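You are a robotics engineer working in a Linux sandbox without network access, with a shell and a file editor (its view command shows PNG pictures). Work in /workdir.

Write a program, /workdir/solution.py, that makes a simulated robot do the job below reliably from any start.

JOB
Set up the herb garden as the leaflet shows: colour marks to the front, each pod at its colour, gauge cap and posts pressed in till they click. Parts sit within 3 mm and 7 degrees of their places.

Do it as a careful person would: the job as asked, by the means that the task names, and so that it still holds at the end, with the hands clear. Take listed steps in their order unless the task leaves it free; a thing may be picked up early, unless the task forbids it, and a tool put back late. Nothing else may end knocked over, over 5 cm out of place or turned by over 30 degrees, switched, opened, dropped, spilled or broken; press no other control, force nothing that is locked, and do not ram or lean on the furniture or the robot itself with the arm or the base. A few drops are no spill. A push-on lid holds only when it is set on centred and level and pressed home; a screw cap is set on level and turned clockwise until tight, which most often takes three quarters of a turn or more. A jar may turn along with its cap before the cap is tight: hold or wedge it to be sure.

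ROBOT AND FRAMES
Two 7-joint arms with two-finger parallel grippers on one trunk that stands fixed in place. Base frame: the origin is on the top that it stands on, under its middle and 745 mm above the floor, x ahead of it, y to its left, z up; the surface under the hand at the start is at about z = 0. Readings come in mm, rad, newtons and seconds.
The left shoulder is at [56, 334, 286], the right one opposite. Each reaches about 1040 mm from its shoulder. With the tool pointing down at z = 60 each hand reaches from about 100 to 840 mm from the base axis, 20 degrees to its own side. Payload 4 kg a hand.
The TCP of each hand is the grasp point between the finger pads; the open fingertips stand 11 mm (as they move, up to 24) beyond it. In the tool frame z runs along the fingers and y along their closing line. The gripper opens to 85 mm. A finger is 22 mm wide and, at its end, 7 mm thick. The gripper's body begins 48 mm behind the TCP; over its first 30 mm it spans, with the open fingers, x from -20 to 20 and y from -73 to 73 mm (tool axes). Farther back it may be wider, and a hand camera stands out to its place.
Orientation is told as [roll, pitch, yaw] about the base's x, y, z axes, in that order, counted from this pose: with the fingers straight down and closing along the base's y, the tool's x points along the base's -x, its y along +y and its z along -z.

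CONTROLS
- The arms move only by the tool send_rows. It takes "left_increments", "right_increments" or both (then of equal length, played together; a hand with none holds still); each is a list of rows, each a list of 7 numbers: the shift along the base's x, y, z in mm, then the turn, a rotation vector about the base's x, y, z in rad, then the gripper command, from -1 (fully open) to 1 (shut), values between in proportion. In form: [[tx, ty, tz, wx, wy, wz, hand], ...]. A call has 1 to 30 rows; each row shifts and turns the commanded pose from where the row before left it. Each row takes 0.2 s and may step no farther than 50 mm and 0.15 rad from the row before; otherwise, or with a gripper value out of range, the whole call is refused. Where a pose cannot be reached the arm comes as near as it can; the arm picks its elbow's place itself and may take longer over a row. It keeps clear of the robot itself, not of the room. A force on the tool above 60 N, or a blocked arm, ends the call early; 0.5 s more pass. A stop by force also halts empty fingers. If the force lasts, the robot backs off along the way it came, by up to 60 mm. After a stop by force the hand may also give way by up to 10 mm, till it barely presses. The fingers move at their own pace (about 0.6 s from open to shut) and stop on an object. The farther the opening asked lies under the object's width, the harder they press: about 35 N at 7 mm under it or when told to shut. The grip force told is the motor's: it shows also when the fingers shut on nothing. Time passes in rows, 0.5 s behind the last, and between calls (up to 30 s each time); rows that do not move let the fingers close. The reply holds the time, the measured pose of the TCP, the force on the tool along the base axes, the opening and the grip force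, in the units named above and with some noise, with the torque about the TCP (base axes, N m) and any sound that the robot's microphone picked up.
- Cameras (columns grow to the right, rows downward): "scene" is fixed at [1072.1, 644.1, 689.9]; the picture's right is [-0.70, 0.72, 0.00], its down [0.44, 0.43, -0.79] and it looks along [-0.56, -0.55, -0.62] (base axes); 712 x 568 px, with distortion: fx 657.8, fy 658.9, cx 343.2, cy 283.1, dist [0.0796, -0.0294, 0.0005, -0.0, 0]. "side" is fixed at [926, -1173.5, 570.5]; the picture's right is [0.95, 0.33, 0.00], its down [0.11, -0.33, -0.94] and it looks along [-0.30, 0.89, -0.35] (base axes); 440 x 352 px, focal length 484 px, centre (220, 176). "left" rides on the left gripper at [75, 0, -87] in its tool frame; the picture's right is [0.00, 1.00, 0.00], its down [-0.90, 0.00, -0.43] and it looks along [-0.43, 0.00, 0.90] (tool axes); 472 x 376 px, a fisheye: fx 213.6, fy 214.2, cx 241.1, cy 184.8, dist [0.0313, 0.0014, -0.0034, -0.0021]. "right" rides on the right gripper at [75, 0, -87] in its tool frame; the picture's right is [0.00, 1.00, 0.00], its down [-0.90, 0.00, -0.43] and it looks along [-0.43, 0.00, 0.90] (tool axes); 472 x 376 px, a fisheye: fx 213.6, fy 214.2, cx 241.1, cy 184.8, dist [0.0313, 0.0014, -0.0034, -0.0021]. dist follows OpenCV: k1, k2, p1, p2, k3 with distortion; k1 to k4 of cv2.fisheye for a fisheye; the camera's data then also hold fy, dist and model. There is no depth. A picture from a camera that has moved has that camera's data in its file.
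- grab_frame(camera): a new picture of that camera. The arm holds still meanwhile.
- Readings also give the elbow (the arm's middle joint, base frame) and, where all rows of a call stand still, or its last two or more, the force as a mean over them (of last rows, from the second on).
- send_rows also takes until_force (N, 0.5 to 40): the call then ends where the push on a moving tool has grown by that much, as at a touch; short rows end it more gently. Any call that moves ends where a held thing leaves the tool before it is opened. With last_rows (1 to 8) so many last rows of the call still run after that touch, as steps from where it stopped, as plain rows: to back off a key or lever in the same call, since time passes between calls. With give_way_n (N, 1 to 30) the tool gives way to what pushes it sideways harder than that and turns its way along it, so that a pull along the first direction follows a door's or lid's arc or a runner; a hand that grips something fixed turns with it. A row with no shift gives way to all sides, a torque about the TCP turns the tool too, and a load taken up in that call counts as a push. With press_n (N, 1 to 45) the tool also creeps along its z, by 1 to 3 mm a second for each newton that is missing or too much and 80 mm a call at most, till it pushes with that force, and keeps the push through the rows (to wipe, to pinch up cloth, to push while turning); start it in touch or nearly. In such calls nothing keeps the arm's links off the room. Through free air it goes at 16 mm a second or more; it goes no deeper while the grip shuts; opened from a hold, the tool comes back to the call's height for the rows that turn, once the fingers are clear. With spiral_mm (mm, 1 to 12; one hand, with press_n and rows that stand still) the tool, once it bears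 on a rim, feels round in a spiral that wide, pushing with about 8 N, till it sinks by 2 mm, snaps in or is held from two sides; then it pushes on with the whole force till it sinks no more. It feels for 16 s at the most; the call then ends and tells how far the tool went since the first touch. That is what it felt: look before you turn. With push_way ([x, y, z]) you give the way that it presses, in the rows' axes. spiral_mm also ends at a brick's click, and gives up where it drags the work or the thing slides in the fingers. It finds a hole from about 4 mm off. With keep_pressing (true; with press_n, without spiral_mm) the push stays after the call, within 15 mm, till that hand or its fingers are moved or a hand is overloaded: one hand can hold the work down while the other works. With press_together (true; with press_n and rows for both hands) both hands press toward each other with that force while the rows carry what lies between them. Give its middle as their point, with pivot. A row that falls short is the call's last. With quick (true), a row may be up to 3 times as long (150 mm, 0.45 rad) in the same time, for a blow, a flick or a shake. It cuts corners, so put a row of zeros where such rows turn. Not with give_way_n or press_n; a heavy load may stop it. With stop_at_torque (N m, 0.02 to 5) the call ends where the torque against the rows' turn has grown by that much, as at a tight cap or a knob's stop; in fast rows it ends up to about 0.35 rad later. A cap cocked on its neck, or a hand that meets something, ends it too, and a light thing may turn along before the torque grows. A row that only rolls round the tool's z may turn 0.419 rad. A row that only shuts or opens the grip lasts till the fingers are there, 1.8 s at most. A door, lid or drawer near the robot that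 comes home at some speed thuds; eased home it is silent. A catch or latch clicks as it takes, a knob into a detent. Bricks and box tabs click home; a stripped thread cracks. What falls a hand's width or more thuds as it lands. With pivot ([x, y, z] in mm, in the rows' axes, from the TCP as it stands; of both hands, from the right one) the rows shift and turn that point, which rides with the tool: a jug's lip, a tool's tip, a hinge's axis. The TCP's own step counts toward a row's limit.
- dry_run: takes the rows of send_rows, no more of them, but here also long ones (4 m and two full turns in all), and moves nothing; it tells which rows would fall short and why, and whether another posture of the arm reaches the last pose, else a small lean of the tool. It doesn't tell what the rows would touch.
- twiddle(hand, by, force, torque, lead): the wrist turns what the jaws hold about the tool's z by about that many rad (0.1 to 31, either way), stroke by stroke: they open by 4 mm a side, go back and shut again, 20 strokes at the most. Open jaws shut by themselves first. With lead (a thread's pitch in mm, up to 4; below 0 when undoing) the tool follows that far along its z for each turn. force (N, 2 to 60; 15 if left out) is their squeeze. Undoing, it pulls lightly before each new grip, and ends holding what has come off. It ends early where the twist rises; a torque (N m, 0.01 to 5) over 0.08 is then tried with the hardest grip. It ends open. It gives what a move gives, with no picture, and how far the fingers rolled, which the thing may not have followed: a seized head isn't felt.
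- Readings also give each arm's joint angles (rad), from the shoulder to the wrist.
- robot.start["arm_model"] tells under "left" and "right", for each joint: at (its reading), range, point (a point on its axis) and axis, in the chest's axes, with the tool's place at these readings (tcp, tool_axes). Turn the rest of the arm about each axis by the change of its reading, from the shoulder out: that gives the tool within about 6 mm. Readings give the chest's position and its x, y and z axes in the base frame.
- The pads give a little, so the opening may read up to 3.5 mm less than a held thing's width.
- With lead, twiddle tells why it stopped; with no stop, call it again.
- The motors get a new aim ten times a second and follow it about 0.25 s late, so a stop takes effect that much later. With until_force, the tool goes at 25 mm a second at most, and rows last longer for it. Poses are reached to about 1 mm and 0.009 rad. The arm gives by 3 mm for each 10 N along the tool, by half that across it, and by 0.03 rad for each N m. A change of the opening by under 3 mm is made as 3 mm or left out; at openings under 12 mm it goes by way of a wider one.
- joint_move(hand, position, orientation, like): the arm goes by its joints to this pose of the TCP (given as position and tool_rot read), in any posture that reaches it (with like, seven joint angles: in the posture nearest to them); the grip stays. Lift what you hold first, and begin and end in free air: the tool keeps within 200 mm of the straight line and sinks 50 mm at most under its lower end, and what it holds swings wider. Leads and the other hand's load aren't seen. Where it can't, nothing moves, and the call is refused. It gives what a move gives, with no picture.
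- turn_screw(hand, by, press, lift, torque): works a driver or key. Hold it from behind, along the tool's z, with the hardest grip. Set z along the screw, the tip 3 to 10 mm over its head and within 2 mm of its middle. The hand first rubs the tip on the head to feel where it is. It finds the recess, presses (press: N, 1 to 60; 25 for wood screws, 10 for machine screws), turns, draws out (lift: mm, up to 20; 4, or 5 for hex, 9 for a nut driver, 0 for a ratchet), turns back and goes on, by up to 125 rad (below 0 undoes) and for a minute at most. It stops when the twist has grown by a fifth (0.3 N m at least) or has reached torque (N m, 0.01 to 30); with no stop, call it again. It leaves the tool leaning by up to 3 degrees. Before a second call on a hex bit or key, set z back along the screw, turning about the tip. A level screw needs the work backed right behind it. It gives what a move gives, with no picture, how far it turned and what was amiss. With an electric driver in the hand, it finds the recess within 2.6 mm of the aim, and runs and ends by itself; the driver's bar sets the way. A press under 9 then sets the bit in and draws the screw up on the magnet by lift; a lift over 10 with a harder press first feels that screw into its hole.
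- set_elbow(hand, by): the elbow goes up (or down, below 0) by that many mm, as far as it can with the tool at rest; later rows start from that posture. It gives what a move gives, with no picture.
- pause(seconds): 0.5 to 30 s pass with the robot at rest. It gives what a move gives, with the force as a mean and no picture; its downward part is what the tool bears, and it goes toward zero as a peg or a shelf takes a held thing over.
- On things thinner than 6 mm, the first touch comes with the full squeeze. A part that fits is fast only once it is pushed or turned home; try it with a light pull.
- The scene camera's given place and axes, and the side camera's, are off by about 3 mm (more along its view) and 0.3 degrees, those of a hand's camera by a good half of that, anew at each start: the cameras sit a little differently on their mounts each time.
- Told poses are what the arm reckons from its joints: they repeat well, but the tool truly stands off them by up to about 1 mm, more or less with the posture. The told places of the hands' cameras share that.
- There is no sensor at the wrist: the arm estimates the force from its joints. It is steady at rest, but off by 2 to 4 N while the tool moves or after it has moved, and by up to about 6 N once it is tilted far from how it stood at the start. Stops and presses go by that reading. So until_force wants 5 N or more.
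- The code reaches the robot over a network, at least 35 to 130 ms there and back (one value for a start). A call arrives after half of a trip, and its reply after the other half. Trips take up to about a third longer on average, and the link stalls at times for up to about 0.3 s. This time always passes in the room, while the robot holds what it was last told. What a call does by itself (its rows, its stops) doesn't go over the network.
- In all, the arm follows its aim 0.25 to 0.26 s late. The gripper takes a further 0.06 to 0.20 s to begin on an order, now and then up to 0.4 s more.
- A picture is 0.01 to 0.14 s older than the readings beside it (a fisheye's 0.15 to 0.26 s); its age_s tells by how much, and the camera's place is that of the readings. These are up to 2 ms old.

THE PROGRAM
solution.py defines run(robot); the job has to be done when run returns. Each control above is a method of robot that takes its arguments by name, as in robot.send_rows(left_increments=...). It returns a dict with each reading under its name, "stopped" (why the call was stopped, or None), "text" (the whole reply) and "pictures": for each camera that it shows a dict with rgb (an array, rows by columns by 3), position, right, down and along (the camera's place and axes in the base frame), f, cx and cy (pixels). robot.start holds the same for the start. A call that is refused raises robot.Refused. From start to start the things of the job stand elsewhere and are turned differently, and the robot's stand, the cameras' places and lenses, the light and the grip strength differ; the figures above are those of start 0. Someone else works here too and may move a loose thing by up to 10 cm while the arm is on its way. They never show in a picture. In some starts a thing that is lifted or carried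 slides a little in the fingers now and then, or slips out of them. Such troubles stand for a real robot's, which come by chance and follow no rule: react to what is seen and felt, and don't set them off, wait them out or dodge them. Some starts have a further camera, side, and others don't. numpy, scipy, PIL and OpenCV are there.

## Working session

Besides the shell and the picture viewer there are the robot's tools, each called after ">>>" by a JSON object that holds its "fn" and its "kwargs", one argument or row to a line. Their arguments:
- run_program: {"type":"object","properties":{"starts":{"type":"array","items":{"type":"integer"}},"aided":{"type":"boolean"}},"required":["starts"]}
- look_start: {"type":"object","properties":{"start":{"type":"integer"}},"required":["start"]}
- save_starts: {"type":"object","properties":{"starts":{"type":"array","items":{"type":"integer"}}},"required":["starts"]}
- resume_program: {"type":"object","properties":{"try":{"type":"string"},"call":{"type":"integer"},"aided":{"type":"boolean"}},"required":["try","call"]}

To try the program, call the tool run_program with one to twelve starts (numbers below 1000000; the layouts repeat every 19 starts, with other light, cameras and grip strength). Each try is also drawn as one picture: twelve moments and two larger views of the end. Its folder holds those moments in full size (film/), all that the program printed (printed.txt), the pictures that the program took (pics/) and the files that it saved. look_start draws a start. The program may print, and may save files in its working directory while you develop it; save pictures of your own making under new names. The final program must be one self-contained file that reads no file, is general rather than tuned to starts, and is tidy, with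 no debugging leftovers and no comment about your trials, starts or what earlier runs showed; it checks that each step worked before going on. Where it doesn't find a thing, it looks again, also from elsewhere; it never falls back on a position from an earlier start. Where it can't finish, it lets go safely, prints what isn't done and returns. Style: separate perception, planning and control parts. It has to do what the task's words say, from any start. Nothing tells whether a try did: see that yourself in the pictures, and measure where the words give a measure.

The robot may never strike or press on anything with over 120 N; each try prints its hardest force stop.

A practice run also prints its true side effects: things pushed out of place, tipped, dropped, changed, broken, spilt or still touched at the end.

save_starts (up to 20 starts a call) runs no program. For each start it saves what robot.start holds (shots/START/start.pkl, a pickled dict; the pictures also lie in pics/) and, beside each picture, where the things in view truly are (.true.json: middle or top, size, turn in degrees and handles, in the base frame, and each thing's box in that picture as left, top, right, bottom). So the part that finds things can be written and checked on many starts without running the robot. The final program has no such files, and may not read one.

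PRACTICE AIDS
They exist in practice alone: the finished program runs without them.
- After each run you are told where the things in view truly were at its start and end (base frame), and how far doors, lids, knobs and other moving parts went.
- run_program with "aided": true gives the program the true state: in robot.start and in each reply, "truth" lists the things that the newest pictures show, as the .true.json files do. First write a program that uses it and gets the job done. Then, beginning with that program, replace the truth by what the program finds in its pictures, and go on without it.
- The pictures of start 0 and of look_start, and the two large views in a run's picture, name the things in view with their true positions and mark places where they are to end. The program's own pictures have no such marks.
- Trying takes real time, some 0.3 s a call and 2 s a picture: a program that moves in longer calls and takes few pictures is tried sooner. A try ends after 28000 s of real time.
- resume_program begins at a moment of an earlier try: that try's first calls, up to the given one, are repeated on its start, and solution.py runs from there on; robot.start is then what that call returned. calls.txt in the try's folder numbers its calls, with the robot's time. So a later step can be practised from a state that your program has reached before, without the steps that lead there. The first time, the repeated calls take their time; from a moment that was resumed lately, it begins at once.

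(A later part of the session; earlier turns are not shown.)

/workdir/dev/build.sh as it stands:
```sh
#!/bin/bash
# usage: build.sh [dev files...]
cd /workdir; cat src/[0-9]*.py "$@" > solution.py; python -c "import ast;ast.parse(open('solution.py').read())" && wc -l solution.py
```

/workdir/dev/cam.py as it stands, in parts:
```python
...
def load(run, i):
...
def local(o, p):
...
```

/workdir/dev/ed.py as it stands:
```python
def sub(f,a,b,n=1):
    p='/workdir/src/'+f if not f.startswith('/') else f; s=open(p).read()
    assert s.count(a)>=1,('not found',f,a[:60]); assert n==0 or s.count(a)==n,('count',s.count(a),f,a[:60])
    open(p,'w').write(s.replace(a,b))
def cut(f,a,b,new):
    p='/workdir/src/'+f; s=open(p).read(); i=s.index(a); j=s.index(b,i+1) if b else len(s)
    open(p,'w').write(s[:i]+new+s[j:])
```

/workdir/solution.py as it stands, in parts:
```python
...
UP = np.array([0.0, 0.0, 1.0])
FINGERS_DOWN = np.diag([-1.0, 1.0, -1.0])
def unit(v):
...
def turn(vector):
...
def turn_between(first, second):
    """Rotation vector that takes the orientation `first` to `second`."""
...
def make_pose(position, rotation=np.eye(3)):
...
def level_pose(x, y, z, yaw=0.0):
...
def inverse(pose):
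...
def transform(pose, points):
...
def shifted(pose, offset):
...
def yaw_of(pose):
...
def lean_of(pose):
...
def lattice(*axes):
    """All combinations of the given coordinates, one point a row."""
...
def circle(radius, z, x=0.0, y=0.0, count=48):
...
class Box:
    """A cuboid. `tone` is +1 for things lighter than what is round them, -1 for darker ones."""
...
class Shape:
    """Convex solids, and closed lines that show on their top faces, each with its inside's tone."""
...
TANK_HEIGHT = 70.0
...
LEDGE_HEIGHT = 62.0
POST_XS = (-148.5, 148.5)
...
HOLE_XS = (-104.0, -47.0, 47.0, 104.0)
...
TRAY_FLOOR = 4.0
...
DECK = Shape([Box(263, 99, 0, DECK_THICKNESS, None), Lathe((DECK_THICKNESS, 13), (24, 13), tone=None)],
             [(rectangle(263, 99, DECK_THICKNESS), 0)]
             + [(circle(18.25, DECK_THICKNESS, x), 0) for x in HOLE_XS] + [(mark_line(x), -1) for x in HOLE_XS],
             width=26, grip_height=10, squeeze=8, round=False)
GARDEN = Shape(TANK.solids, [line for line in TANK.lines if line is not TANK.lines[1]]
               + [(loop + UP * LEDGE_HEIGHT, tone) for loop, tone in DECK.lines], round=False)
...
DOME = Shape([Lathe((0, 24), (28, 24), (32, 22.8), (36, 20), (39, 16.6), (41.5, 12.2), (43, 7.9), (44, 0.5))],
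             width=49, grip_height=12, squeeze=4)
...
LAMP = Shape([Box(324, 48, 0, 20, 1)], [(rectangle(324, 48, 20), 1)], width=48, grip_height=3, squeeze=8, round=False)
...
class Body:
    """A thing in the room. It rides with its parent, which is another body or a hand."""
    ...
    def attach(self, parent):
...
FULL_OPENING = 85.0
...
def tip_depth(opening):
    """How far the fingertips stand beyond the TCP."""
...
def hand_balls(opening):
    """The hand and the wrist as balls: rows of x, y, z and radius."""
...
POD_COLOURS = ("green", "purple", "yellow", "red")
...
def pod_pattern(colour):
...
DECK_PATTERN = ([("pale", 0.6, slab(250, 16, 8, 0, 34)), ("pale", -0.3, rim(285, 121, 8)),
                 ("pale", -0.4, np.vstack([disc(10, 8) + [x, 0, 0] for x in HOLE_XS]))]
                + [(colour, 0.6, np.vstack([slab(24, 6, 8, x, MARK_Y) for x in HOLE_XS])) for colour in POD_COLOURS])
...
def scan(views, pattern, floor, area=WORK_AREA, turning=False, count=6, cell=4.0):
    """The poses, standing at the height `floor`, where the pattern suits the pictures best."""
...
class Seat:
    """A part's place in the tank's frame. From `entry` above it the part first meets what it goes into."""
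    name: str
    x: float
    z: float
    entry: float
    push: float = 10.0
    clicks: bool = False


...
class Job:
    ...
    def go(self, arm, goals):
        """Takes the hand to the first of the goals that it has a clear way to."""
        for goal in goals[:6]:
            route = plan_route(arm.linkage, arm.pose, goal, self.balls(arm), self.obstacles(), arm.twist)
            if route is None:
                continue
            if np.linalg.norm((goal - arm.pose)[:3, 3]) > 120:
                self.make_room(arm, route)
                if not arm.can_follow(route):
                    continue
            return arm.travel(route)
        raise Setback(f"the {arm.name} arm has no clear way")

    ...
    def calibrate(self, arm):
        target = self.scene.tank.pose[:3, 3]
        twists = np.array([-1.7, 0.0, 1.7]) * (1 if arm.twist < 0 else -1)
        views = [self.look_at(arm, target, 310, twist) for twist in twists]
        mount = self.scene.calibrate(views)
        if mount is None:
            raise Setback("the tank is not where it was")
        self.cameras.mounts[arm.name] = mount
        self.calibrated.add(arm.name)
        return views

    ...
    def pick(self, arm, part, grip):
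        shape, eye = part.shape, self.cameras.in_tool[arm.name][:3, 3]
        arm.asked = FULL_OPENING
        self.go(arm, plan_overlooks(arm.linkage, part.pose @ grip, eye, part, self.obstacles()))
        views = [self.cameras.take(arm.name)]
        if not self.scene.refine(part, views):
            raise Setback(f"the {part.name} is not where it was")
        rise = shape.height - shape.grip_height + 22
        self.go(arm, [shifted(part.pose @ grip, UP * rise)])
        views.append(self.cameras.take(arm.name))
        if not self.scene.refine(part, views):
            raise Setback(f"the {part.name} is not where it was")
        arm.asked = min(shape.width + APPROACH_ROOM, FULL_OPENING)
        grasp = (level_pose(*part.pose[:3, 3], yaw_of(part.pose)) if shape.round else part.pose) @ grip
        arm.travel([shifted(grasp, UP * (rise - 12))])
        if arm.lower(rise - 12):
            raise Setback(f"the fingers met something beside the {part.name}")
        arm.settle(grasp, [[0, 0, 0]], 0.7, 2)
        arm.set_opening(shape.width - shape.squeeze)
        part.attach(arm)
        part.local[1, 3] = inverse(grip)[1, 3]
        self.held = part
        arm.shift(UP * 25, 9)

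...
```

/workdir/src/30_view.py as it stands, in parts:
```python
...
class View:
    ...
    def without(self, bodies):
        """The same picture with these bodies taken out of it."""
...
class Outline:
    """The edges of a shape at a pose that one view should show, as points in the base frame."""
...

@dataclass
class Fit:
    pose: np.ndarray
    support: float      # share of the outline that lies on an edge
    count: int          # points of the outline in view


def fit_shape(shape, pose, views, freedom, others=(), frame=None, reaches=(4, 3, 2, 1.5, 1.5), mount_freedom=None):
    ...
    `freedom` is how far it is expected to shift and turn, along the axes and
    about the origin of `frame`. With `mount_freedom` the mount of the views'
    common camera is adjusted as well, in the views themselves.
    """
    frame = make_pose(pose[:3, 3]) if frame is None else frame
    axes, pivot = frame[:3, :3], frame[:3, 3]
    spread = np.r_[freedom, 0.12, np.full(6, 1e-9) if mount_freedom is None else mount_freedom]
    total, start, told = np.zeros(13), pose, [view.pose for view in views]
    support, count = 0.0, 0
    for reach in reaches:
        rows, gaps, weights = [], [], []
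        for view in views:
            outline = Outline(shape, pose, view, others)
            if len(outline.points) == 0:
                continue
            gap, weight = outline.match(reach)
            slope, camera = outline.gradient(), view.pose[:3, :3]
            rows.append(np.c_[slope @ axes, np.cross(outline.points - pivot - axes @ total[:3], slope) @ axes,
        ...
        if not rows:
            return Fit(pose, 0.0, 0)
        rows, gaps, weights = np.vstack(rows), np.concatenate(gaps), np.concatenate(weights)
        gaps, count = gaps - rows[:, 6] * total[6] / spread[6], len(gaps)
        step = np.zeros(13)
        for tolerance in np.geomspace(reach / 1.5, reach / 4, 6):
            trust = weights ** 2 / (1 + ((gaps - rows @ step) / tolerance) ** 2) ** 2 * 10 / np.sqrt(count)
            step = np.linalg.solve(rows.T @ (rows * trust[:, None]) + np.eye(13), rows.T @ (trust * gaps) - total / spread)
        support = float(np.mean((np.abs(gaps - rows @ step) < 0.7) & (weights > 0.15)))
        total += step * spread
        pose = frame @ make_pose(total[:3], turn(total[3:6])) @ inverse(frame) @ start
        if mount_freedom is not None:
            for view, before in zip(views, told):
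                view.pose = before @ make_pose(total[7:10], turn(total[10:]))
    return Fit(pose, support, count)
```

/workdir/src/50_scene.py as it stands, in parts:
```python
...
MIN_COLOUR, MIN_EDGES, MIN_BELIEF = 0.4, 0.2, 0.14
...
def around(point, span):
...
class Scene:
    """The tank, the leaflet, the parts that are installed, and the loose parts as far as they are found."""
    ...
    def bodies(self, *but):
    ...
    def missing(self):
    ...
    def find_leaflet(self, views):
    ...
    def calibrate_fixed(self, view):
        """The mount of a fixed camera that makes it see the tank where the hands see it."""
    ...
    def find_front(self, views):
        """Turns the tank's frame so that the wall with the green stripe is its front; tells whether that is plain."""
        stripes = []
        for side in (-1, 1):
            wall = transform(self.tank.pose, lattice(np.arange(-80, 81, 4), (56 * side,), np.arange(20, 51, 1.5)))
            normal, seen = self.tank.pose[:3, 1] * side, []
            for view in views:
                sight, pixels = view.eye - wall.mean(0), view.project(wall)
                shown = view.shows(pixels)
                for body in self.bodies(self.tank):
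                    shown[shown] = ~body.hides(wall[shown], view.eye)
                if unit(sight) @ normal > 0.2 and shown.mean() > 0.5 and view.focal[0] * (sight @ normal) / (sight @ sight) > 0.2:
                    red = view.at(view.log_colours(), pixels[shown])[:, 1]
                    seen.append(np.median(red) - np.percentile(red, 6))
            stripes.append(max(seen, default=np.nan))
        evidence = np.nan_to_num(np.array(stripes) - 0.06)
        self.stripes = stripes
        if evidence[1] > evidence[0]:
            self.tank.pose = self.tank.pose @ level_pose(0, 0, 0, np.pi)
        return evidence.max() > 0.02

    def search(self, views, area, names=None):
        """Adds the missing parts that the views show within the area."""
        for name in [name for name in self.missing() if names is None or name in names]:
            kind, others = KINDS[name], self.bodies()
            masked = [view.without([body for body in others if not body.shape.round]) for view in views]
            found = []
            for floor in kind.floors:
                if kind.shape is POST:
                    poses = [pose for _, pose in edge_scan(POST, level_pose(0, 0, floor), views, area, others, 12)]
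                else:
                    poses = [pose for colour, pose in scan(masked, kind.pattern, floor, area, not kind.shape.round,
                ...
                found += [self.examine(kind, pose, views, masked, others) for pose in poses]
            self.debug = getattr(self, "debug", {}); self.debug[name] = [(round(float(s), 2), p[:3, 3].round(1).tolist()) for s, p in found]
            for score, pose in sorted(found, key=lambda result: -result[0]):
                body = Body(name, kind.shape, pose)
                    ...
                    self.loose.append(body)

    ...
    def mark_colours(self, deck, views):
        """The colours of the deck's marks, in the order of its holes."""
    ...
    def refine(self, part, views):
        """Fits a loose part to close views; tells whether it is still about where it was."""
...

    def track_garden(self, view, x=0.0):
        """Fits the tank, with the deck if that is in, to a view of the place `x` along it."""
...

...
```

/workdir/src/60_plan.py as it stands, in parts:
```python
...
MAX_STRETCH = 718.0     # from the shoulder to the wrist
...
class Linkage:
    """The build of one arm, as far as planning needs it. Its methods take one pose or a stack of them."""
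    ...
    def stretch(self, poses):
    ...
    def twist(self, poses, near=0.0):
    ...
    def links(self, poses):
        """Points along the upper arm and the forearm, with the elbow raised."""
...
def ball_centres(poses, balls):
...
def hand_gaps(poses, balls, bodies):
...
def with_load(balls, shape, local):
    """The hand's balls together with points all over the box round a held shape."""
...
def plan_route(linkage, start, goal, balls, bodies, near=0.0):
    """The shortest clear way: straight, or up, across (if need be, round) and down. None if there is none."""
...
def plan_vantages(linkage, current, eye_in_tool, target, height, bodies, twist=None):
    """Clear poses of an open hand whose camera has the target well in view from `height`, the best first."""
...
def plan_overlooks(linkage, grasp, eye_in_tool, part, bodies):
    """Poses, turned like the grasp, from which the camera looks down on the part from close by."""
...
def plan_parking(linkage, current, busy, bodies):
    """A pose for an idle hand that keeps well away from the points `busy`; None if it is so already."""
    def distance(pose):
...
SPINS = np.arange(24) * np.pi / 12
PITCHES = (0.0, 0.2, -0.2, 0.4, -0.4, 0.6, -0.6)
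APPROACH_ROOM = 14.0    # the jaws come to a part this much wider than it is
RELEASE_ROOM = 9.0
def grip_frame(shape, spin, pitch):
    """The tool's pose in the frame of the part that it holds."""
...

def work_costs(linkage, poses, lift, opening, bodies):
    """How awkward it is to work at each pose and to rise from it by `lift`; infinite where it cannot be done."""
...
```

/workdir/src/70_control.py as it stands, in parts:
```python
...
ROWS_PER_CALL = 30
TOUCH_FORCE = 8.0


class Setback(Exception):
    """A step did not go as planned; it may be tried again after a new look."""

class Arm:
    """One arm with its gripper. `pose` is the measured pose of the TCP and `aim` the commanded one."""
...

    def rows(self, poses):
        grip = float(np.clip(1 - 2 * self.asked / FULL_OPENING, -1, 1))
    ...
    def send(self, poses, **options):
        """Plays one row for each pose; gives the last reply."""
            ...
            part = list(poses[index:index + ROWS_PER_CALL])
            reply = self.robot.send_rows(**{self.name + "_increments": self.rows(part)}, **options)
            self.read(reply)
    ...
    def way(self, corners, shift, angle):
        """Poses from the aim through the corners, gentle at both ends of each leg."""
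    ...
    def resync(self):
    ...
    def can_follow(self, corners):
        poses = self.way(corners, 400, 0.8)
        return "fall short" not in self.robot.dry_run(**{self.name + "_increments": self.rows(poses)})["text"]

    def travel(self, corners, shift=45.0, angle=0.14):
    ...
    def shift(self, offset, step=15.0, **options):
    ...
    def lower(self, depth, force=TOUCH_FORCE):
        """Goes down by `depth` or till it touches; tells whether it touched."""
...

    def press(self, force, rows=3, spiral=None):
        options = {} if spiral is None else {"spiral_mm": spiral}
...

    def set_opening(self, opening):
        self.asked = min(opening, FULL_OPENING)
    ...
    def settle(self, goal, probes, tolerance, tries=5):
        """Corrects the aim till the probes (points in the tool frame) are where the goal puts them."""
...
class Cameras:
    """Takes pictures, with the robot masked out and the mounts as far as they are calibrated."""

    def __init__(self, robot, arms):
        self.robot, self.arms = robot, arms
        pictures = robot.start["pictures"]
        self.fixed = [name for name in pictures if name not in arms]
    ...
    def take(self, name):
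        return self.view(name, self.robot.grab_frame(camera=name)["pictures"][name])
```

```bash
cd /workdir && cp -r src tmp/src_v1 && cat > tmp/e1.py <<'E'
exec(open('/workdir/dev/ed.py').read())
# ---- fitting: support in the weakest direction
sub('30_view.py', '''    count: int          # points of the outline in view
''', '''    count: int          # points of the outline in view
    weakest: float = 0  # the same share among the points that fix it in the level direction where it is least
''')
sub('30_view.py', '''        support = float(np.mean((np.abs(gaps - rows @ step) < 0.7) & (weights > 0.15)))
''', '''        agree = (np.abs(gaps - rows @ step) < 0.7) & (weights > 0.15)
        facing = np.abs(unit(rows[:, :2] / spread[:2]) @ circle(1, 0, count=8)[:4, :2].T) ** 4
        support, weakest = agree.mean(), (agree @ facing / (facing.sum(0) + 1)).min()
''')
sub('30_view.py', '''    support, count = 0.0, 0
    for reach''', '''    for reach''')
sub('30_view.py', "    return Fit(pose, support, count)", "    return Fit(pose, support, count, weakest)")

# ---- scene
sub('50_scene.py', '''            self.debug = getattr(self, "debug", {}); self.debug[name] = [(round(float(s), 2), p[:3, 3].round(1).tolist()) for s, p in found]
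''', '')
sub('50_scene.py', '''        self.stripes = stripes
''', '')
cut('50_scene.py', '    def track_garden', None, '''    def confirm(self, views):
        """Fits the loose parts that the views show well, and forgets those that are no longer there."""
        for part in [part for part in self.loose if part.parent is None]:
            others = self.bodies(part)
            showing = [view for view in views if np.linalg.norm(view.eye - part.middle) < 2.2 * view.focal[0]
                       and Outline(part.shape, part.pose, view, others).share > 0.6]
            if len(showing) >= 2 and not self.refine(part, showing):
                self.loose.remove(part)

    def track_garden(self, views, x=0.0):
        """Fits the tank, with the deck if that is in, to views of the place `x` along it; tells whether it is there."""
        frame = self.tank.pose @ level_pose(x, 0, TANK_HEIGHT)
        others = [body for body in self.bodies(self.tank) if body not in self.installed or body.shape is not DECK]
        fit = fit_shape(self.tank.shape, self.tank.pose, views, (2, 2, 0.5, 0.002, 0.002, 0.01), others, frame,
                        reaches=(5, 3, 2, 1.5, 1.5))
        if fit.support < 0.45 or fit.weakest < 0.35:
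            return False
        self.tank.pose = fit.pose
        return True

    def track_held(self, part, view, tool):
        """Fits a part in the jaws, where it can only have slid along the pads or turned between them."""
        spin = 1e-6 if part.shape.round else 0.02
        fit = fit_shape(part.shape, part.pose, [view], (0.3, 0.3, 0.4, 0.003, 0.006, spin), (), tool)
        if fit.support > 0.3:
            part.pose = fit.pose
        return fit.support > 0.3

    def seated(self, part, views):
        """Whether the views show an installed part at its place."""
        others = [body for body in self.bodies(part) if body.shape is not DECK
                  and (body.shape is GARDEN or part.distance(body.middle + UP * body.shape.height * 0.45) > 0)]
        top = transform(part.pose, UP * part.shape.height)
        freedom = (0.4, 0.4, 3, 0.02, 0.02, 1e-6 if part.shape.round else 0.003)
        others = [] if part.shape is DECK else others
        pose = fit_shape(part.shape, part.pose, views, freedom, others, make_pose(top), reaches=(5, 3, 2, 1.5)).pose
        edges = slide_to_edges(part.shape, pose, views, 1, 1, others)[0]
        return edges > MIN_EDGES and lean_of(pose) < 0.06 and abs(transform(pose, UP * part.shape.height) - top)[2] < 6

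''')

# ---- planning
cut('60_plan.py', '@dataclass\nclass Transfer', None, '''def like_poses(shape, pose):
    """The poses in which the shape looks as it does in this one."""
    turns = SPINS if shape.round else SPINS[::12] if shape is LAMP else SPINS[:1]
    return np.array([pose @ level_pose(0, 0, 0, angle) for angle in turns])


def plan_setting(linkage, current, shape, grip, goal, entry, bodies):
    """The best way round for a part held with this grip to come to its goal; None if there is none."""
    goals = like_poses(shape, goal)
    costs = work_costs(linkage, goals @ grip, entry + 40, shape.width + RELEASE_ROOM, bodies)
    costs += 0.15 * np.abs(linkage.twist(goals @ grip) - linkage.twist(current))
    return goals[np.argmin(costs)] if np.isfinite(costs.min()) else None


@dataclass
class Transfer:
    """One way to bring a part to its goal: the tool's pose in the part's frame and the part's pose at the goal."""
    hand: str
    grip: np.ndarray
    goal: np.ndarray
    cost: float


def plan_transfers(linkages, part, goal, entry, bodies):
    """Ways to take the part and to set it down at the goal, the best first."""
    shape, goals, transfers = part.shape, like_poses(part.shape, goal), []
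    spins = SPINS[::12] if shape is LAMP else SPINS
    for (hand, linkage), pitch in product(linkages.items(), PITCHES):
        grips = np.array([grip_frame(shape, spin, pitch) for spin in spins])
        picks, places = part.pose @ grips, goals[None] @ grips[:, None]
        pick_costs = work_costs(linkage, picks, 75, min(shape.width + APPROACH_ROOM, FULL_OPENING), bodies)
        if shape.round:
            costs = work_costs(linkage, places[0], entry + 40, shape.width + RELEASE_ROOM, bodies)
            place_costs = np.array([np.roll(costs, -index) for index in range(len(spins))])
        else:
            place_costs = work_costs(linkage, places.reshape(-1, 4, 4), entry + 40, shape.width + RELEASE_ROOM,
                                     bodies).reshape(len(spins), -1)
        costs = pick_costs[:, None] + place_costs + 4 * abs(pitch)
        costs += 0.15 * np.abs(linkage.twist(places) - linkage.twist(picks)[:, None])
        if shape is DECK:
            costs += np.cos(spins)[:, None] ** 2
        transfers += [Transfer(hand, grips[i], goals[j], costs[i, j]) for i, j in enumerate(costs.argmin(1))
                      if np.isfinite(costs[i, j])]
    return sorted(transfers, key=lambda transfer: transfer.cost)


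def plan_withdrawal(linkage, current, least, balls, bodies):
    """How far a hand has to rise, by `least` or more, to be clear of everything."""
    rises = least + np.arange(0, 200, 8.0)
    poses = np.array([shifted(current, UP * rise) for rise in rises])
    enough = (hand_gaps(poses, balls, bodies).min(-1) > 12) | (linkage.stretch(poses) > MAX_STRETCH)
    return rises[np.argmax(enough)]


''')

# ---- control
cut('70_control.py', 'class Arm:', '    def rows', '''class Link:
    """The robot's controls, with a record of what its microphone has picked up."""

    def __init__(self, robot):
        self.robot, self.start, self.heard = robot, robot.start, []

    def call(self, control, **arguments):
        try:
            reply = getattr(self.robot, control)(**arguments)
        except self.robot.Refused as refusal:
            raise Setback(f"{control} was refused: {refusal}") from refusal
        if reply.get("heard"):
            self.heard.append(str(reply["heard"]))
        return reply

    def snaps(self):
        return sum("snap" in sound or "click" in sound for sound in self.heard)


class Arm:
    """One arm with its gripper. `pose` is the measured pose of the TCP and `aim` the commanded one."""

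    def __init__(self, link, name):
        self.link, self.name = link, name
        self.linkage = Linkage(link.start, name)
        self.read(link.start)
        self.aim, self.asked = self.pose, FULL_OPENING

    def read(self, reply):
        rotation = Rotation.from_euler("xyz", reply[self.name + "_tool_rot"]).as_matrix() @ FINGERS_DOWN
        self.pose = make_pose(reply[self.name + "_position"], rotation)
        self.opening = reply[self.name + "_opening"]
        self.force = np.array(reply.get(self.name + "_mean force", reply[self.name + "_wrist_force"]), float)
        self.twist = self.linkage.twist_sign * reply[self.name + "_joint angles"][6]

    def grips(self, width):
        """Whether something of about that width keeps the jaws from shutting as far as asked."""
        return max(self.asked + 0.9, width - 4) < self.opening < width + 3

''')
sub('70_control.py', 'reply = self.robot.send_rows(**{', 'reply = self.link.call("send_rows", **{')
sub('70_control.py', 'self.robot.dry_run(**{', 'self.link.call("dry_run", **{')
cut('70_control.py', '    def press(self', '    def set_opening', '''    def wiggle(self, force, width):
        """Feels round for the way in while it pushes down."""
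        self.send([self.aim] * 3, press_n=force, push_way=[0, 0, -1], spiral_mm=width)

    def press_till_snap(self):
        """Pushes down harder and harder till something snaps, and eases off; tells whether it did."""
        start, snaps, pushed = self.aim, self.link.snaps(), 0.0
        while self.link.snaps() == snaps and self.force[2] < MAX_PUSH - 3 and pushed < 55:
            step = np.clip(0.3 * (MAX_PUSH - self.force[2]), 2, 7)
            pushed += step
            if self.shift(-UP * step, 3.0)["stopped"]:
                break
        self.shift(UP * (start[2, 3] - self.aim[2, 3] + 3), 8.0)
        return self.link.snaps() > snaps

''')
sub('70_control.py', 'TOUCH_FORCE = 8.0\n', 'TOUCH_FORCE = 8.0\nMAX_PUSH = 54.0\n')
sub('70_control.py', '''    def __init__(self, robot, arms):
        self.robot, self.arms = robot, arms
        pictures = robot.start["pictures"]''', '''    def __init__(self, link, arms):
        self.link, self.arms = link, arms
        pictures = link.start["pictures"]''')
sub('70_control.py', 'self.robot.grab_frame(camera=name)', 'self.link.call("grab_frame", camera=name)')
E
python tmp/e1.py
cat > src/80_job.py <<'E'
# ---------------------------------------------------------------------------
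# The job
# ---------------------------------------------------------------------------

@dataclass
class Seat:
    """A part's place in the tank's frame."""
    name: str
    x: float
    z: float
    entry: float            # from this far above its place the part may meet what it goes into
    play: float             # it is aimed to within this
    slack: float            # it is in when it stops no farther than this above its place
    clicks: bool = False
    part: Body = None       # once one has been set there


def leaflet_steps(colours):
    return ([Seat("deck", 0, LEDGE_HEIGHT, 8, 0.5, 2), Seat("float", 0, 6, 80, 0.7, 5), Seat("cap", 0, 70, 30, 0.5, 5, True)]
            + [Seat("basket", x, 38, 32, 1.0, 4) for x in HOLE_XS]
            + [Seat(colour + " pod", x, 41, 43, 1.0, 4) for x, colour in zip(HOLE_XS, colours)]
            + [Seat("dome", x, 70, 24, 0.6, 6) for x in HOLE_XS]
            + [Seat("post", x, 51.5, 19, 0.5, 6, True) for x in POST_XS] + [Seat("lamp", 0, 215, 12, 0.5, 3)])


ATTEMPTS = 6
SURVEY_HEIGHT = 370.0
FOUR_LOOKS = ((30, -70), (30, 70), (-130, 110), (-130, -110))
TWO_LOOKS = ((20, -60), (-20, 60))
UNSEEN = Body("unseen", Shape([Box(900, 1700, 0, 185)], round=False), level_pose(550, 0, 0))


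class Job:
    def __init__(self, robot):
        self.link = Link(robot)
        self.arms = {name: Arm(self.link, name) for name in ("left", "right")}
        self.cameras = Cameras(self.link, self.arms)
        self.scene = Scene()
        self.calibrated = set()
        self.searching = True   # then unknown things may stand anywhere
        self.held = self.taken_from = None
        self.suspect = None     # where something was last found amiss
        self.seats, self.doubts = [], []

    # -- moving

    def obstacles(self, *but):
        return self.scene.bodies(self.held, *but) + [UNSEEN] * self.searching

    def balls(self, arm):
        if self.held and self.held.parent is arm:
            return with_load(hand_balls(arm.opening), self.held.shape, self.held.local)
        return np.vstack([hand_balls(opening) for opening in {round(arm.opening), round(arm.asked)}])

    def go(self, arm, goals):
        """Takes the hand to the first of the goals that it has a clear way to."""
        for goal in goals[:6]:
            route = plan_route(arm.linkage, arm.pose, goal, self.balls(arm), self.obstacles(), arm.twist)
            if route is None:
                continue
            if np.linalg.norm((goal - arm.pose)[:3, 3]) > 120:
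                self.make_room(arm, route)
                if not arm.can_follow(route):
                    continue
            return arm.travel(route)
        raise Setback(f"the {arm.name} arm has no clear way")

    def make_room(self, arm, route):
        idle = next(other for other in self.arms.values() if other is not arm)
        poses = np.array(arm.way(route, 80, 0.5))
        busy = np.concatenate([ball_centres(poses, self.balls(arm)[::5]), arm.linkage.links(poses)[:, 6:]], 1)
        self.park(idle, busy.reshape(-1, 3))

    def park(self, arm, busy):
        parking = plan_parking(arm.linkage, arm.pose, busy, self.obstacles())
        if parking is not None and np.linalg.norm((parking - arm.pose)[:3, 3]) > 10:
            arm.travel(plan_route(arm.linkage, arm.pose, parking, self.balls(arm), self.obstacles(), arm.twist) or [parking])

    def withdraw(self, arm, least=0.0):
        """Raises the hand straight up till it is clear, even if it opens fully."""
        balls = np.vstack([self.balls(arm), hand_balls(FULL_OPENING)])
        arm.resync()
        rise = plan_withdrawal(arm.linkage, arm.pose, least, balls, self.scene.bodies(self.held))
        if rise > 0:
            arm.shift(UP * rise)

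    # -- looking

    def nearest_arm(self, point):
        return min(self.arms.values(), key=lambda arm: np.linalg.norm((arm.linkage.shoulder - point)[:2]))

    def look_at(self, arm, target, height=SURVEY_HEIGHT, twist=None):
        eye = self.cameras.in_tool[arm.name][:3, 3]
        if not (self.held and self.held.parent is arm):
            arm.asked = FULL_OPENING
        self.go(arm, plan_vantages(arm.linkage, arm.pose, eye, target, height, self.obstacles(), twist))
        return self.cameras.take(arm.name)

    def calibrate(self, arm):
        target = self.scene.tank.pose[:3, 3]
        twists = np.array([-1.7, 0.0, 1.7]) * (1 if arm.twist < 0 else -1)
        views = [self.look_at(arm, target, 310, twist) for twist in twists]
        mount = self.scene.calibrate(views)
        if mount is None:
            raise Setback("the tank is not where it was")
        self.cameras.mounts[arm.name] = mount
        self.calibrated.add(arm.name)
        return views

    def survey(self, spot, offsets=FOUR_LOOKS):
        """Looks at a spot from several sides, checks the parts known there and adds the missing ones."""
        arm = self.nearest_arm(spot)
        if arm.name not in self.calibrated:
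            self.calibrate(arm)
        ahead = unit((spot - arm.linkage.shoulder) * [1, 1, 0])
        views = [self.look_at(arm, spot * [1, 1, 0] + along * ahead + across * np.cross(UP, ahead), twist=0.0)
                 for along, across in offsets]
        views += [self.cameras.take(name) for name in self.cameras.fixed[:1]]
        self.scene.confirm(views)
        self.scene.search(views, around(spot, 270))
        return views

    def sweep(self):
        """Surveys all round the tank till no part is missing."""
        middle = self.scene.tank.pose[:3, 3]
        spots = lattice((250, 560), (-600, -300, 0, 300, 600), (0,))
        for spot in sorted(spots, key=lambda spot: abs(np.linalg.norm(spot - middle) - 320)):
            if self.scene.missing():
                self.survey(spot)

    def find_tank(self):
        """Makes sure of the tank's place: near where it was if it is known, else wherever it is."""
        scene, cameras = self.scene, self.cameras
        if scene.tank is None:
            views = cameras.first_views
            for y in (0, -300, 300):
                if scene.find_tank(views):
                    return
                views = [self.look_at(self.nearest_arm([480, y, 0]), np.array([480, y, 0])), cameras.take(cameras.fixed[0])]
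            if not scene.find_tank(views):
                raise Setback("the tank is not to be seen")
            return
        middle = scene.tank.pose[:3, 3]
        arm = self.nearest_arm(middle)
        if self.held and self.held.parent is arm:
            arm = next(other for other in self.arms.values() if other is not arm)
        views = [self.look_at(arm, middle), cameras.take(cameras.fixed[0])]
        if not scene.track_garden(views) and not (scene.find_tank(views, around(middle, 320)) and scene.track_garden(views)):
            raise Setback("the tank is not to be seen")

    def prepare(self):
        """Finds the tank, its front, the kit and the order of the colours."""
        scene, cameras = self.scene, self.cameras
        scene.find_leaflet(cameras.first_views)
        if scene.tank is None:
            self.find_tank()
        middle = scene.tank.pose[:3, 3]
        views = self.calibrate(self.nearest_arm(middle))
        for name in cameras.fixed:
            views.append(cameras.take(name))
            cameras.mounts[name] = scene.calibrate_fixed(views[-1])
        masked = [view.without(scene.bodies()) for view in views]
        pods = [pose[:3, 3] for colour in POD_COLOURS for _, pose in scan(masked, pod_pattern(colour), TRAY_FLOOR, count=1)]
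        for _, pose in scan(masked, DECK_PATTERN, 12, turning=True, count=1):
            views += self.survey(pose[:3, 3], TWO_LOOKS)
        if pods:
            views += self.survey(np.median(pods, 0))
        self.sweep()
        for side in (-1, 1):
            if not scene.find_front(views):
                views.append(self.look_at(self.nearest_arm(middle), middle + scene.tank.pose[:3, 1] * side * 210, 280))
        if not scene.find_front(views):
            raise Setback("the tank's front is not to be seen")
        decks = [body for body in scene.loose if body.shape is DECK]
        if not decks:
            raise Setback("the deck is not to be seen")
        colours = scene.mark_colours(decks[0], views)
        self.seats, self.searching = leaflet_steps(colours), False

    # -- taking and setting down

    def goal(self, seat):
        return self.scene.tank.pose @ level_pose(seat.x, 0, seat.z)

    def choose(self, seat):
        linkages = {name: arm.linkage for name, arm in self.arms.items()}
        options = []
        for part in self.scene.loose:
            if part.name == seat.name:
                transfers = plan_transfers(linkages, part, self.goal(seat), seat.entry, self.obstacles(part))
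                options += [(part, transfer) for transfer in transfers[:10]]
        for part, transfer in sorted(options, key=lambda option: option[1].cost + 0.5 * (option[1].hand not in self.calibrated)):
            balls = with_load(hand_balls(part.shape.width), part.shape, inverse(transfer.grip))
            hover = shifted(transfer.goal @ transfer.grip, UP * (seat.entry + 8))
            if plan_route(linkages[transfer.hand], part.pose @ transfer.grip, hover, balls, self.obstacles(part)):
                return part, transfer
        raise Setback(f"there is no way to bring a {seat.name}")

    def sight(self, arm, part, views):
        views.append(self.cameras.take(arm.name))
        if not self.scene.refine(part, views):
            self.scene.loose.remove(part)
            raise Setback(f"the {part.name} is not where it was")

    def pick(self, arm, part, grip):
        shape, views, self.suspect = part.shape, [], part.middle
        arm.asked = FULL_OPENING
        self.go(arm, plan_overlooks(arm.linkage, part.pose @ grip, self.cameras.in_tool[arm.name][:3, 3], part, self.obstacles()))
        self.sight(arm, part, views)
        rise = shape.height - shape.grip_height + 18
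        arm.asked = min(shape.width + APPROACH_ROOM, FULL_OPENING)
        self.go(arm, [shifted(part.pose @ grip, UP * rise)])
        self.sight(arm, part, views)
        grasp = (level_pose(*part.pose[:3, 3], yaw_of(part.pose)) if shape.round else part.pose) @ grip
        arm.settle(shifted(grasp, UP * rise), [[0, 0, 0]], 1.5, 1)
        if arm.lower(arm.pose[2, 3] - grasp[2, 3]):
            raise Setback(f"the fingers met something beside the {part.name}")
        arm.settle(grasp, [[0, 0, 0]], 1.8, 1)
        arm.set_opening(shape.width - shape.squeeze)
        if not arm.grips(shape.width):
            arm.set_opening(shape.width + APPROACH_ROOM)
            raise Setback(f"the fingers missed the {part.name}")
        self.held, self.taken_from = part, part.pose
        part.attach(arm)
        part.local = between_jaws(shape, part.local, inverse(grip))
        arm.shift(UP * 25, 9)
        self.check_hold()

    def check_hold(self):
        if not self.held.parent.grips(self.held.shape.width):
            raise Setback(f"the {self.held.name} slipped out of the fingers")

    def release(self, parent=None):
        part, arm, self.held = self.held, self.held.parent, None
        arm.set_opening(part.shape.width + RELEASE_ROOM)
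        part.attach(parent)
        self.withdraw(arm, part.shape.height - part.shape.grip_height + 22)

    def place(self, seat):
        scene, part, arm = self.scene, self.held, self.held.parent
        shape, tank = part.shape, scene.tank
        goal = plan_setting(arm.linkage, arm.pose, shape, inverse(part.local), self.goal(seat), seat.entry, self.obstacles())
        if goal is None:
            self.put_back()
            raise Setback(f"the {part.name} cannot be set down as it is held")
        goal, self.suspect = inverse(tank.pose) @ goal, None

        def tool_above(rise):
            return shifted(tank.pose @ goal @ inverse(part.local), UP * rise)

        def height():
            return (inverse(tank.pose) @ part.pose)[2, 3] - seat.z

        tops = [body.local[2, 3] + body.shape.height for body in scene.installed if abs(body.local[0, 3] - seat.x) < 160]
        hovers = [tool_above(max([seat.entry + 8] + [top + 14 - seat.z for top in tops])), tool_above(seat.entry + 8)]
        if shape is LAMP:
            hovers = [shifted(hovers[0], tank.pose[:3, 1] * aside) for aside in (-120, 120, -90, 90)]
        self.go(arm, hovers)
        self.check_hold()
        view = self.cameras.take(arm.name)
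        scene.track_held(part, view, arm.pose)
        if not scene.track_garden([view], seat.x):
            raise Setback("the tank is not where it was")
        if shape is LAMP:
            self.go(arm, [tool_above(seat.entry + 8)])
        ends = [[0, 0, 0]] if shape.round else [[-140, 0, 0], [140, 0, 0]]
        arm.settle(tool_above(seat.entry + 4), transform(part.local, ends), seat.play)
        self.check_hold()
        arm.lower(height() + 2 + 3 * seat.clicks, 5.0 if shape is DOME else TOUCH_FORCE)
        if height() > seat.slack:
            arm.wiggle(10, 4)
        self.check_hold()
        if height() > seat.slack:
            raise Setback(f"the {part.name} does not go in")
        self.release(tank)
        part.local, seat.part = goal, part
        scene.loose.remove(part)
        scene.installed.append(part)
        if shape is DECK:
            tank.shape = GARDEN
        return arm

    def put_back(self):
        part, arm = self.held, self.held.parent
        goal = plan_setting(arm.linkage, arm.pose, part.shape, inverse(part.local), self.taken_from, 20, self.obstacles())
        tool = (self.taken_from if goal is None else goal) @ inverse(part.local)
        self.go(arm, [shifted(tool, UP * 25)])
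        arm.settle(shifted(tool, UP * 22), [part.local[:3, 3]], 0.7)
        arm.lower(28)
        self.release()

    def click(self, arm, seat):
        """Presses on the part's top with the shut fingers; tells whether it snapped home."""
        rotation, top = arm.aim[:3, :3], transform(seat.part.pose, UP * seat.part.shape.height)
        arm.set_opening(0)
        arm.settle(make_pose(top + UP * 7 - rotation[:, 2] * tip_depth(0), rotation), [UP * tip_depth(0)], 1.0, 2)
        snapped = arm.lower(16) and arm.press_till_snap()
        self.withdraw(arm, 25)
        return snapped

    def verify(self, arm, seat):
        views = [self.cameras.take(arm.name)]
        self.scene.track_garden(views, seat.x)
        if not self.scene.seated(seat.part, views):
            self.doubts.append(f"the {seat.name} is not plainly seen at its place")

    def install(self, seat):
        if seat.part is not None:
            return
        if self.held is None:
            part, transfer = self.choose(seat)
            arm = self.arms[transfer.hand]
            if arm.name not in self.calibrated:
                self.calibrate(arm)
            self.pick(arm, part, transfer.grip)
        snaps = self.link.snaps()
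        arm = self.place(seat)
        self.verify(arm, seat)
        if seat.clicks and self.link.snaps() == snaps and not any(self.click(arm, seat) for _ in range(2)):
            self.doubts.append(f"no click was heard from the {seat.name}")

    # -- going on after setbacks

    def recover(self):
        """Frees the hands and looks again at whatever may have changed."""
        if self.held and not self.held.parent.grips(self.held.shape.width):
            self.suspect = self.held.middle
            self.scene.loose.remove(self.held)
            self.held = None
        for arm in self.arms.values():
            self.withdraw(arm)
        self.searching = True
        try:
            self.find_tank()
            if self.seats and self.held is None:
                if self.suspect is not None:
                    self.survey(self.suspect)
                self.sweep()
        finally:
            self.searching = not self.seats

    def persist(self, step, *arguments):
        """Tries a step till it works, with a new look after each setback; tells whether it did."""
        for attempt in range(ATTEMPTS):
            try:
                if attempt:
                    self.recover()
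                step(*arguments)
                return True
            except Setback as setback:
                print(f"Setback: {setback}.")
        return False

    def work(self):
        return (self.seats or self.persist(self.prepare)) and all(self.persist(self.install, seat) for seat in self.seats)

    def finish(self):
        """Puts down what is held and takes both hands away from the garden."""
        try:
            if self.held and self.held.parent.grips(self.held.shape.width):
                self.put_back()
            for arm in self.arms.values():
                self.withdraw(arm)
                if self.scene.tank:
                    self.park(arm, transform(self.scene.tank.pose, lattice((-150, 0, 150), (0,), (70, 230))))
        except Setback as setback:
            print(f"Setback while leaving: {setback}.")


def run(robot):
    job = Job(robot)
    done = job.work()
    job.finish()
    for doubt in job.doubts:
        print(f"Not sure: {doubt}.")
    undone = [seat.name for seat in job.seats if seat.part is None] if job.seats else ["everything"]
    print("The herb garden is set up." if done else "Not done: " + ", ".join(undone) + ".")
E
cat >> tmp/e2.py <<'E'
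exec(open('/workdir/dev/ed.py').read())
sub('60_plan.py', 'def work_costs(', '''def between_jaws(shape, seen, planned):
    """A part's pose in the tool frame once the pads have centred it and squared it to themselves."""
    if not shape.round:
        return make_pose([seen[0, 3], planned[1, 3], seen[2, 3]], seen[:3, :3])
    axis = unit(seen[:3, 2] * [1, 0, 1])
    return make_pose(seen[:3, 3] * [1, 0, 1], turn(np.cross(seen[:3, 2], axis)) @ seen[:3, :3])


def work_costs(''')
E
python tmp/e2.py; rm tmp/e2.py
cat > dev/wrap.py <<'E'


# ---- development wrapper (never part of the final program)
import pickle, time, json, os, traceback, builtins
np.set_printoptions(precision=2, suppress=True, linewidth=220)
_cfg = json.load(open('/workdir/dev/cfg.json')) if os.path.exists('/workdir/dev/cfg.json') else {}
_G = {'calls': 0, 'pics': 0, 'job': None, 'truth': None, 't': 0, 'step': -1, 'odd': {}}
def _log(*a):
    with open('log.txt', 'a') as f: builtins.print(*a, file=f)
def print(*a):
    _log('!!', *a); builtins.print(f"t{_G['t']}", *a)
def _p(P):
    return f"{P[:3,3].round(1)} yaw {np.degrees(yaw_of(P)):.2f} tilt {(P[:2,2]*1000).round()}"
def _rel(P):
    j = _G['job']; return _p(inverse(j.scene.tank.pose) @ P)
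class _Robot:
    def __init__(s, r): s._r = r; s.Refused = r.Refused; s.start = r.start
    def __getattr__(s, n):
        f = getattr(s._r, n)
        def call(**k):
            r = f(**k); _G['calls'] += 1
            if r.get('truth'): _G['truth'] = r['truth']
            _G['t'] = r.get('time_s', _G['t'])
            if n == 'send_rows':
                h = 'left' if 'left_increments' in k else 'right'; rows = np.array(k[h + '_increments']); o = {a: b for a, b in k.items() if 'increments' not in a and a != 'push_way'}
                extra = {a: b for a, b in r.items() if not a.startswith(('left_', 'right_', 'chest', 'stopped', 'left joints', 'right joints')) and a not in ('text', 'pictures', 'time_s', 'truth')}
                st = r['stopped']; st = '' if not st else 'TOUCH' if 'as much as was asked' in st else 'STOP ' + st
                _log(f"   #{_G['calls']} t{_G['t']} {h[0]} n{len(rows)} d{rows[:,:3].sum(0).round(1)} w{(rows[:,3:6].sum(0)*1000).round()} {o or ''} -> {r[h+'_position']} F{np.round(r.get(h+'_mean force', r[h+'_wrist_force']),1)} o{r[h+'_opening']}/{r[h+'_grip_force']} {st} {extra or ''}")
            elif n == 'dry_run':
                if 'short' in r['text']: _log('   dry', r['text'][:200])
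            elif n == 'grab_frame':
                if 'heard' in r: _log('   heard in picture call', r['heard'])
            else: _log(f"   #{_G['calls']}", n, k, r['text'][:300])
            return r
        return call
def _wrap(cls, name, after=None, before=None):
    if name not in cls.__dict__: return
    f = cls.__dict__[name]; static = isinstance(f, staticmethod); f = f.__func__ if static else f
    def g(*a, **k):
        if before: before(*a, **k)
        r = f(*a, **k)
        if after:
            try: after(r, *a, **k)
            except Exception: _log('wrapper:', traceback.format_exc())
        return r
    setattr(cls, name, staticmethod(g) if static else g)
_fit_shape = fit_shape
def fit_shape(*a, **k):
    _G['fit'] = r = _fit_shape(*a, **k); return r
_slide = slide_to_edges
def slide_to_edges(*a, **k):
    r = _slide(*a, **k); _G['edge'] = r[0]; return r
def _f(): f = _G['fit']; return f"{f.support:.2f}/{f.weakest:.2f}/{f.count}"
def _bodies(j): return [(b.name, next(n for n, v in globals().items() if v is b.shape), b.pose, b is j.held) for b in j.scene.bodies()]
_NAMES = {'herb garden tank': 'tank', 'planting deck': 'deck', 'grow lamp': 'lamp', 'level float': 'float', 'pod basket': 'basket', 'pod dome': 'dome',
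          'basil pod': 'green pod', 'chive pod': 'purple pod', 'dill pod': 'yellow pod', 'chilli pod': 'red pod'}
def _compare(j):
    for t in _G['truth'] or []:
        n = _NAMES.get(t['name'], t['name']); bs = [b for b in j.scene.bodies() if b.name == n]
        if not j.seats: continue
        b = min(bs, key=lambda b: np.linalg.norm(b.middle - t['centre']), default=None)
        d = np.array([99, 99, 99.]) if b is None else np.array(t['centre']) - b.middle
        if b is not None and b is j.held:
            _log(f"    true held - belief, tool axes {(d @ b.parent.pose[:3,:3]).round(1)} tilt {t['tilt']} vs {np.degrees(lean_of(b.pose)):.1f}" + (' SLID' if np.linalg.norm(d) > 3.2 or abs(t['tilt'] - np.degrees(lean_of(b.pose))) > 2.5 else ''))
        elif np.linalg.norm(d) > 6 or abs(t['tilt'] - np.degrees(lean_of(b.pose))) > 5:
            key = (n, tuple(np.round(np.array(t['centre']) / 6)), round(t['tilt'] / 5))
            if key not in _G['odd']: _G['odd'][key] = 1; _log('    ODD', n, t['centre'], 'yaw', t['yaw'], 'tilt', t['tilt'], 'true - belief', d.round())
def _take(v, cams, name):
    _G['pics'] += 1; j = _G['job']; v.tag = _G['pics']
    d = dict(v.__dict__); d['_maps'] = {}; d['image'] = v.image.astype(np.float16)
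    pickle.dump({'view': d, 'name': name, 'bodies': _bodies(j), 'truth': _G['truth'], 'tools': {h: (a.pose, a.opening) for h, a in j.arms.items()}}, open(f'v{v.tag:03d}.pkl', 'wb'))
    _log(f"  pic {v.tag} {name} #{_G['calls']}"); _compare(j)
_wrap(Cameras, 'take', _take)
def _save(r, job, *a):
    _G['step'] += 1
    rb = job.link.robot; job.link.robot = None; fv = job.cameras.first_views; job.cameras.first_views = []; st = job.link.start; job.link.start = None
    class P(pickle.Pickler):
        def persistent_id(s, o):
            if isinstance(o, Shape): return ('S', next(n for n, v in globals().items() if v is o))
            if isinstance(o, type) and o.__name__ in globals() and globals()[o.__name__] is o and o.__module__ == Job.__module__: return ('C', o.__name__)
    P(open(f"state{_G['step']:02d}.pkl", 'wb')).dump((job, _G['step'], _G['calls']))
    job.link.robot = rb; job.cameras.first_views = fv; job.link.start = st
    _log(f" saved state {_G['step']} at call {_G['calls']}")
def _restore(path, robot):
    class U(pickle.Unpickler):
        def persistent_load(s, i): return globals()[i[1]]
    job, step, calls = U(open(path, 'rb')).load()
    job.link.robot, job.link.start = robot, robot.start; _G.update(job=job, step=step, calls=calls)
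    if job.seats:
        new = leaflet_steps([s.name.split()[0] for s in job.seats[7:11]])
        for n, o in zip(new, job.seats): n.part = o.part
        job.seats = new[:_cfg.get('until')]
    return job
_wrap(Job, '__init__', before=lambda j, r: _G.update(job=j))
_inst = Job.install
def _install(j, seat):
    if seat.part is not None and _cfg.get('state') and not _G.get('going'): return
    _G['going'] = True
    _log(f"== {seat.name} {seat.x} t{_G['t']} cpu {time.process_time():.0f}"); _inst(j, seat); _save(None, j)
Job.install = _install
_wrap(Job, 'recover', None, lambda j: (_log(f"== recover t{_G['t']}"), _save(None, j)))
def _prepared(r, j):
    _log('tank', _p(j.scene.tank.pose), 'missing', j.scene.missing(), [s.name for s in j.seats[7:11]])
    for b in j.scene.loose: _log('  ', b.name, _p(b.pose))
    _save(r, j)
_wrap(Job, 'prepare', _prepared)
_wrap(Scene, 'search', lambda r, s, *a, **k: _log(' search, missing then', s.missing()))
_wrap(Scene, 'find_front', lambda r, s, *a, **k: _log(' front', r))
_wrap(Scene, 'find_tank', lambda r, s, *a, **k: _log(' find_tank', r, s.tank and _p(s.tank.pose)))
_wrap(Scene, 'calibrate', lambda r, s, v: _log(' calib', _f(), None if r is None else (r[:3, 3].round(2), (Rotation.from_matrix(r[:3, :3]).as_rotvec() * 1000).round(1)), 'tank', _p(s.tank.pose)))
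_wrap(Scene, 'refine', lambda r, s, part, views: _log('  refine', r, part.name, f"edge {_G['edge']:.2f}", _p(part.pose)))
_wrap(Scene, 'seated', lambda r, s, part, views: _log('  seated', r, f"edge {_G['edge']:.2f}", _f(), _rel(_G['fit'].pose)))
_wrap(Scene, 'track_garden', lambda r, s, *a, **k: _log('  garden', r, _f(), _p(_G['fit'].pose)))
_wrap(Scene, 'track_held', lambda r, s, part, view, tool: _log('  held', r, _f(), 'moved', (inverse(tool) @ part.pose - _G['loc'])[:3, 3].round(1), (turn_between(_G['loc'], inverse(tool) @ part.pose) * 1000).round()), lambda s, part, view, tool: _G.update(loc=inverse(tool) @ part.pose))
_wrap(Job, 'choose', lambda r, j, seat: _log(' choose', r[0].name, r[0].pose[:3, 3].round(), r[1].hand, f'pitch {np.arcsin(np.hypot(*r[1].grip[:2,2])):.1f} cost {r[1].cost:.1f}'))
def _heldrel(r, *a, **k):
    j = _G['job']
    if j.held is not None and np.linalg.norm((j.held.pose - j.scene.tank.pose)[:2, 3]) < 170: _log('    part in tank frame', _rel(j.held.pose), '' if r is None else np.round(r, 2))
for _n in ('lower', 'wiggle', 'settle'): _wrap(Arm, _n, _heldrel)
_run = run
def run(robot):
    robot = _Robot(robot)
    try:
        if _cfg.get('state'):
            job = _restore(_cfg['state'], robot)
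            if _cfg.get('recover'): job.recover()
            print(bool(job.work()), job.doubts); job.finish()
        else: _run(robot)
    except Exception:
        print(traceback.format_exc()[-900:])
    _log(f"end t{_G['t']} cpu {time.process_time():.0f}")
E
dev/build.sh dev/wrap.py; python -m pyflakes solution.py 2>&1 | head
```

```text
1799 solution.py
python3.13: No module named pyflakes
```

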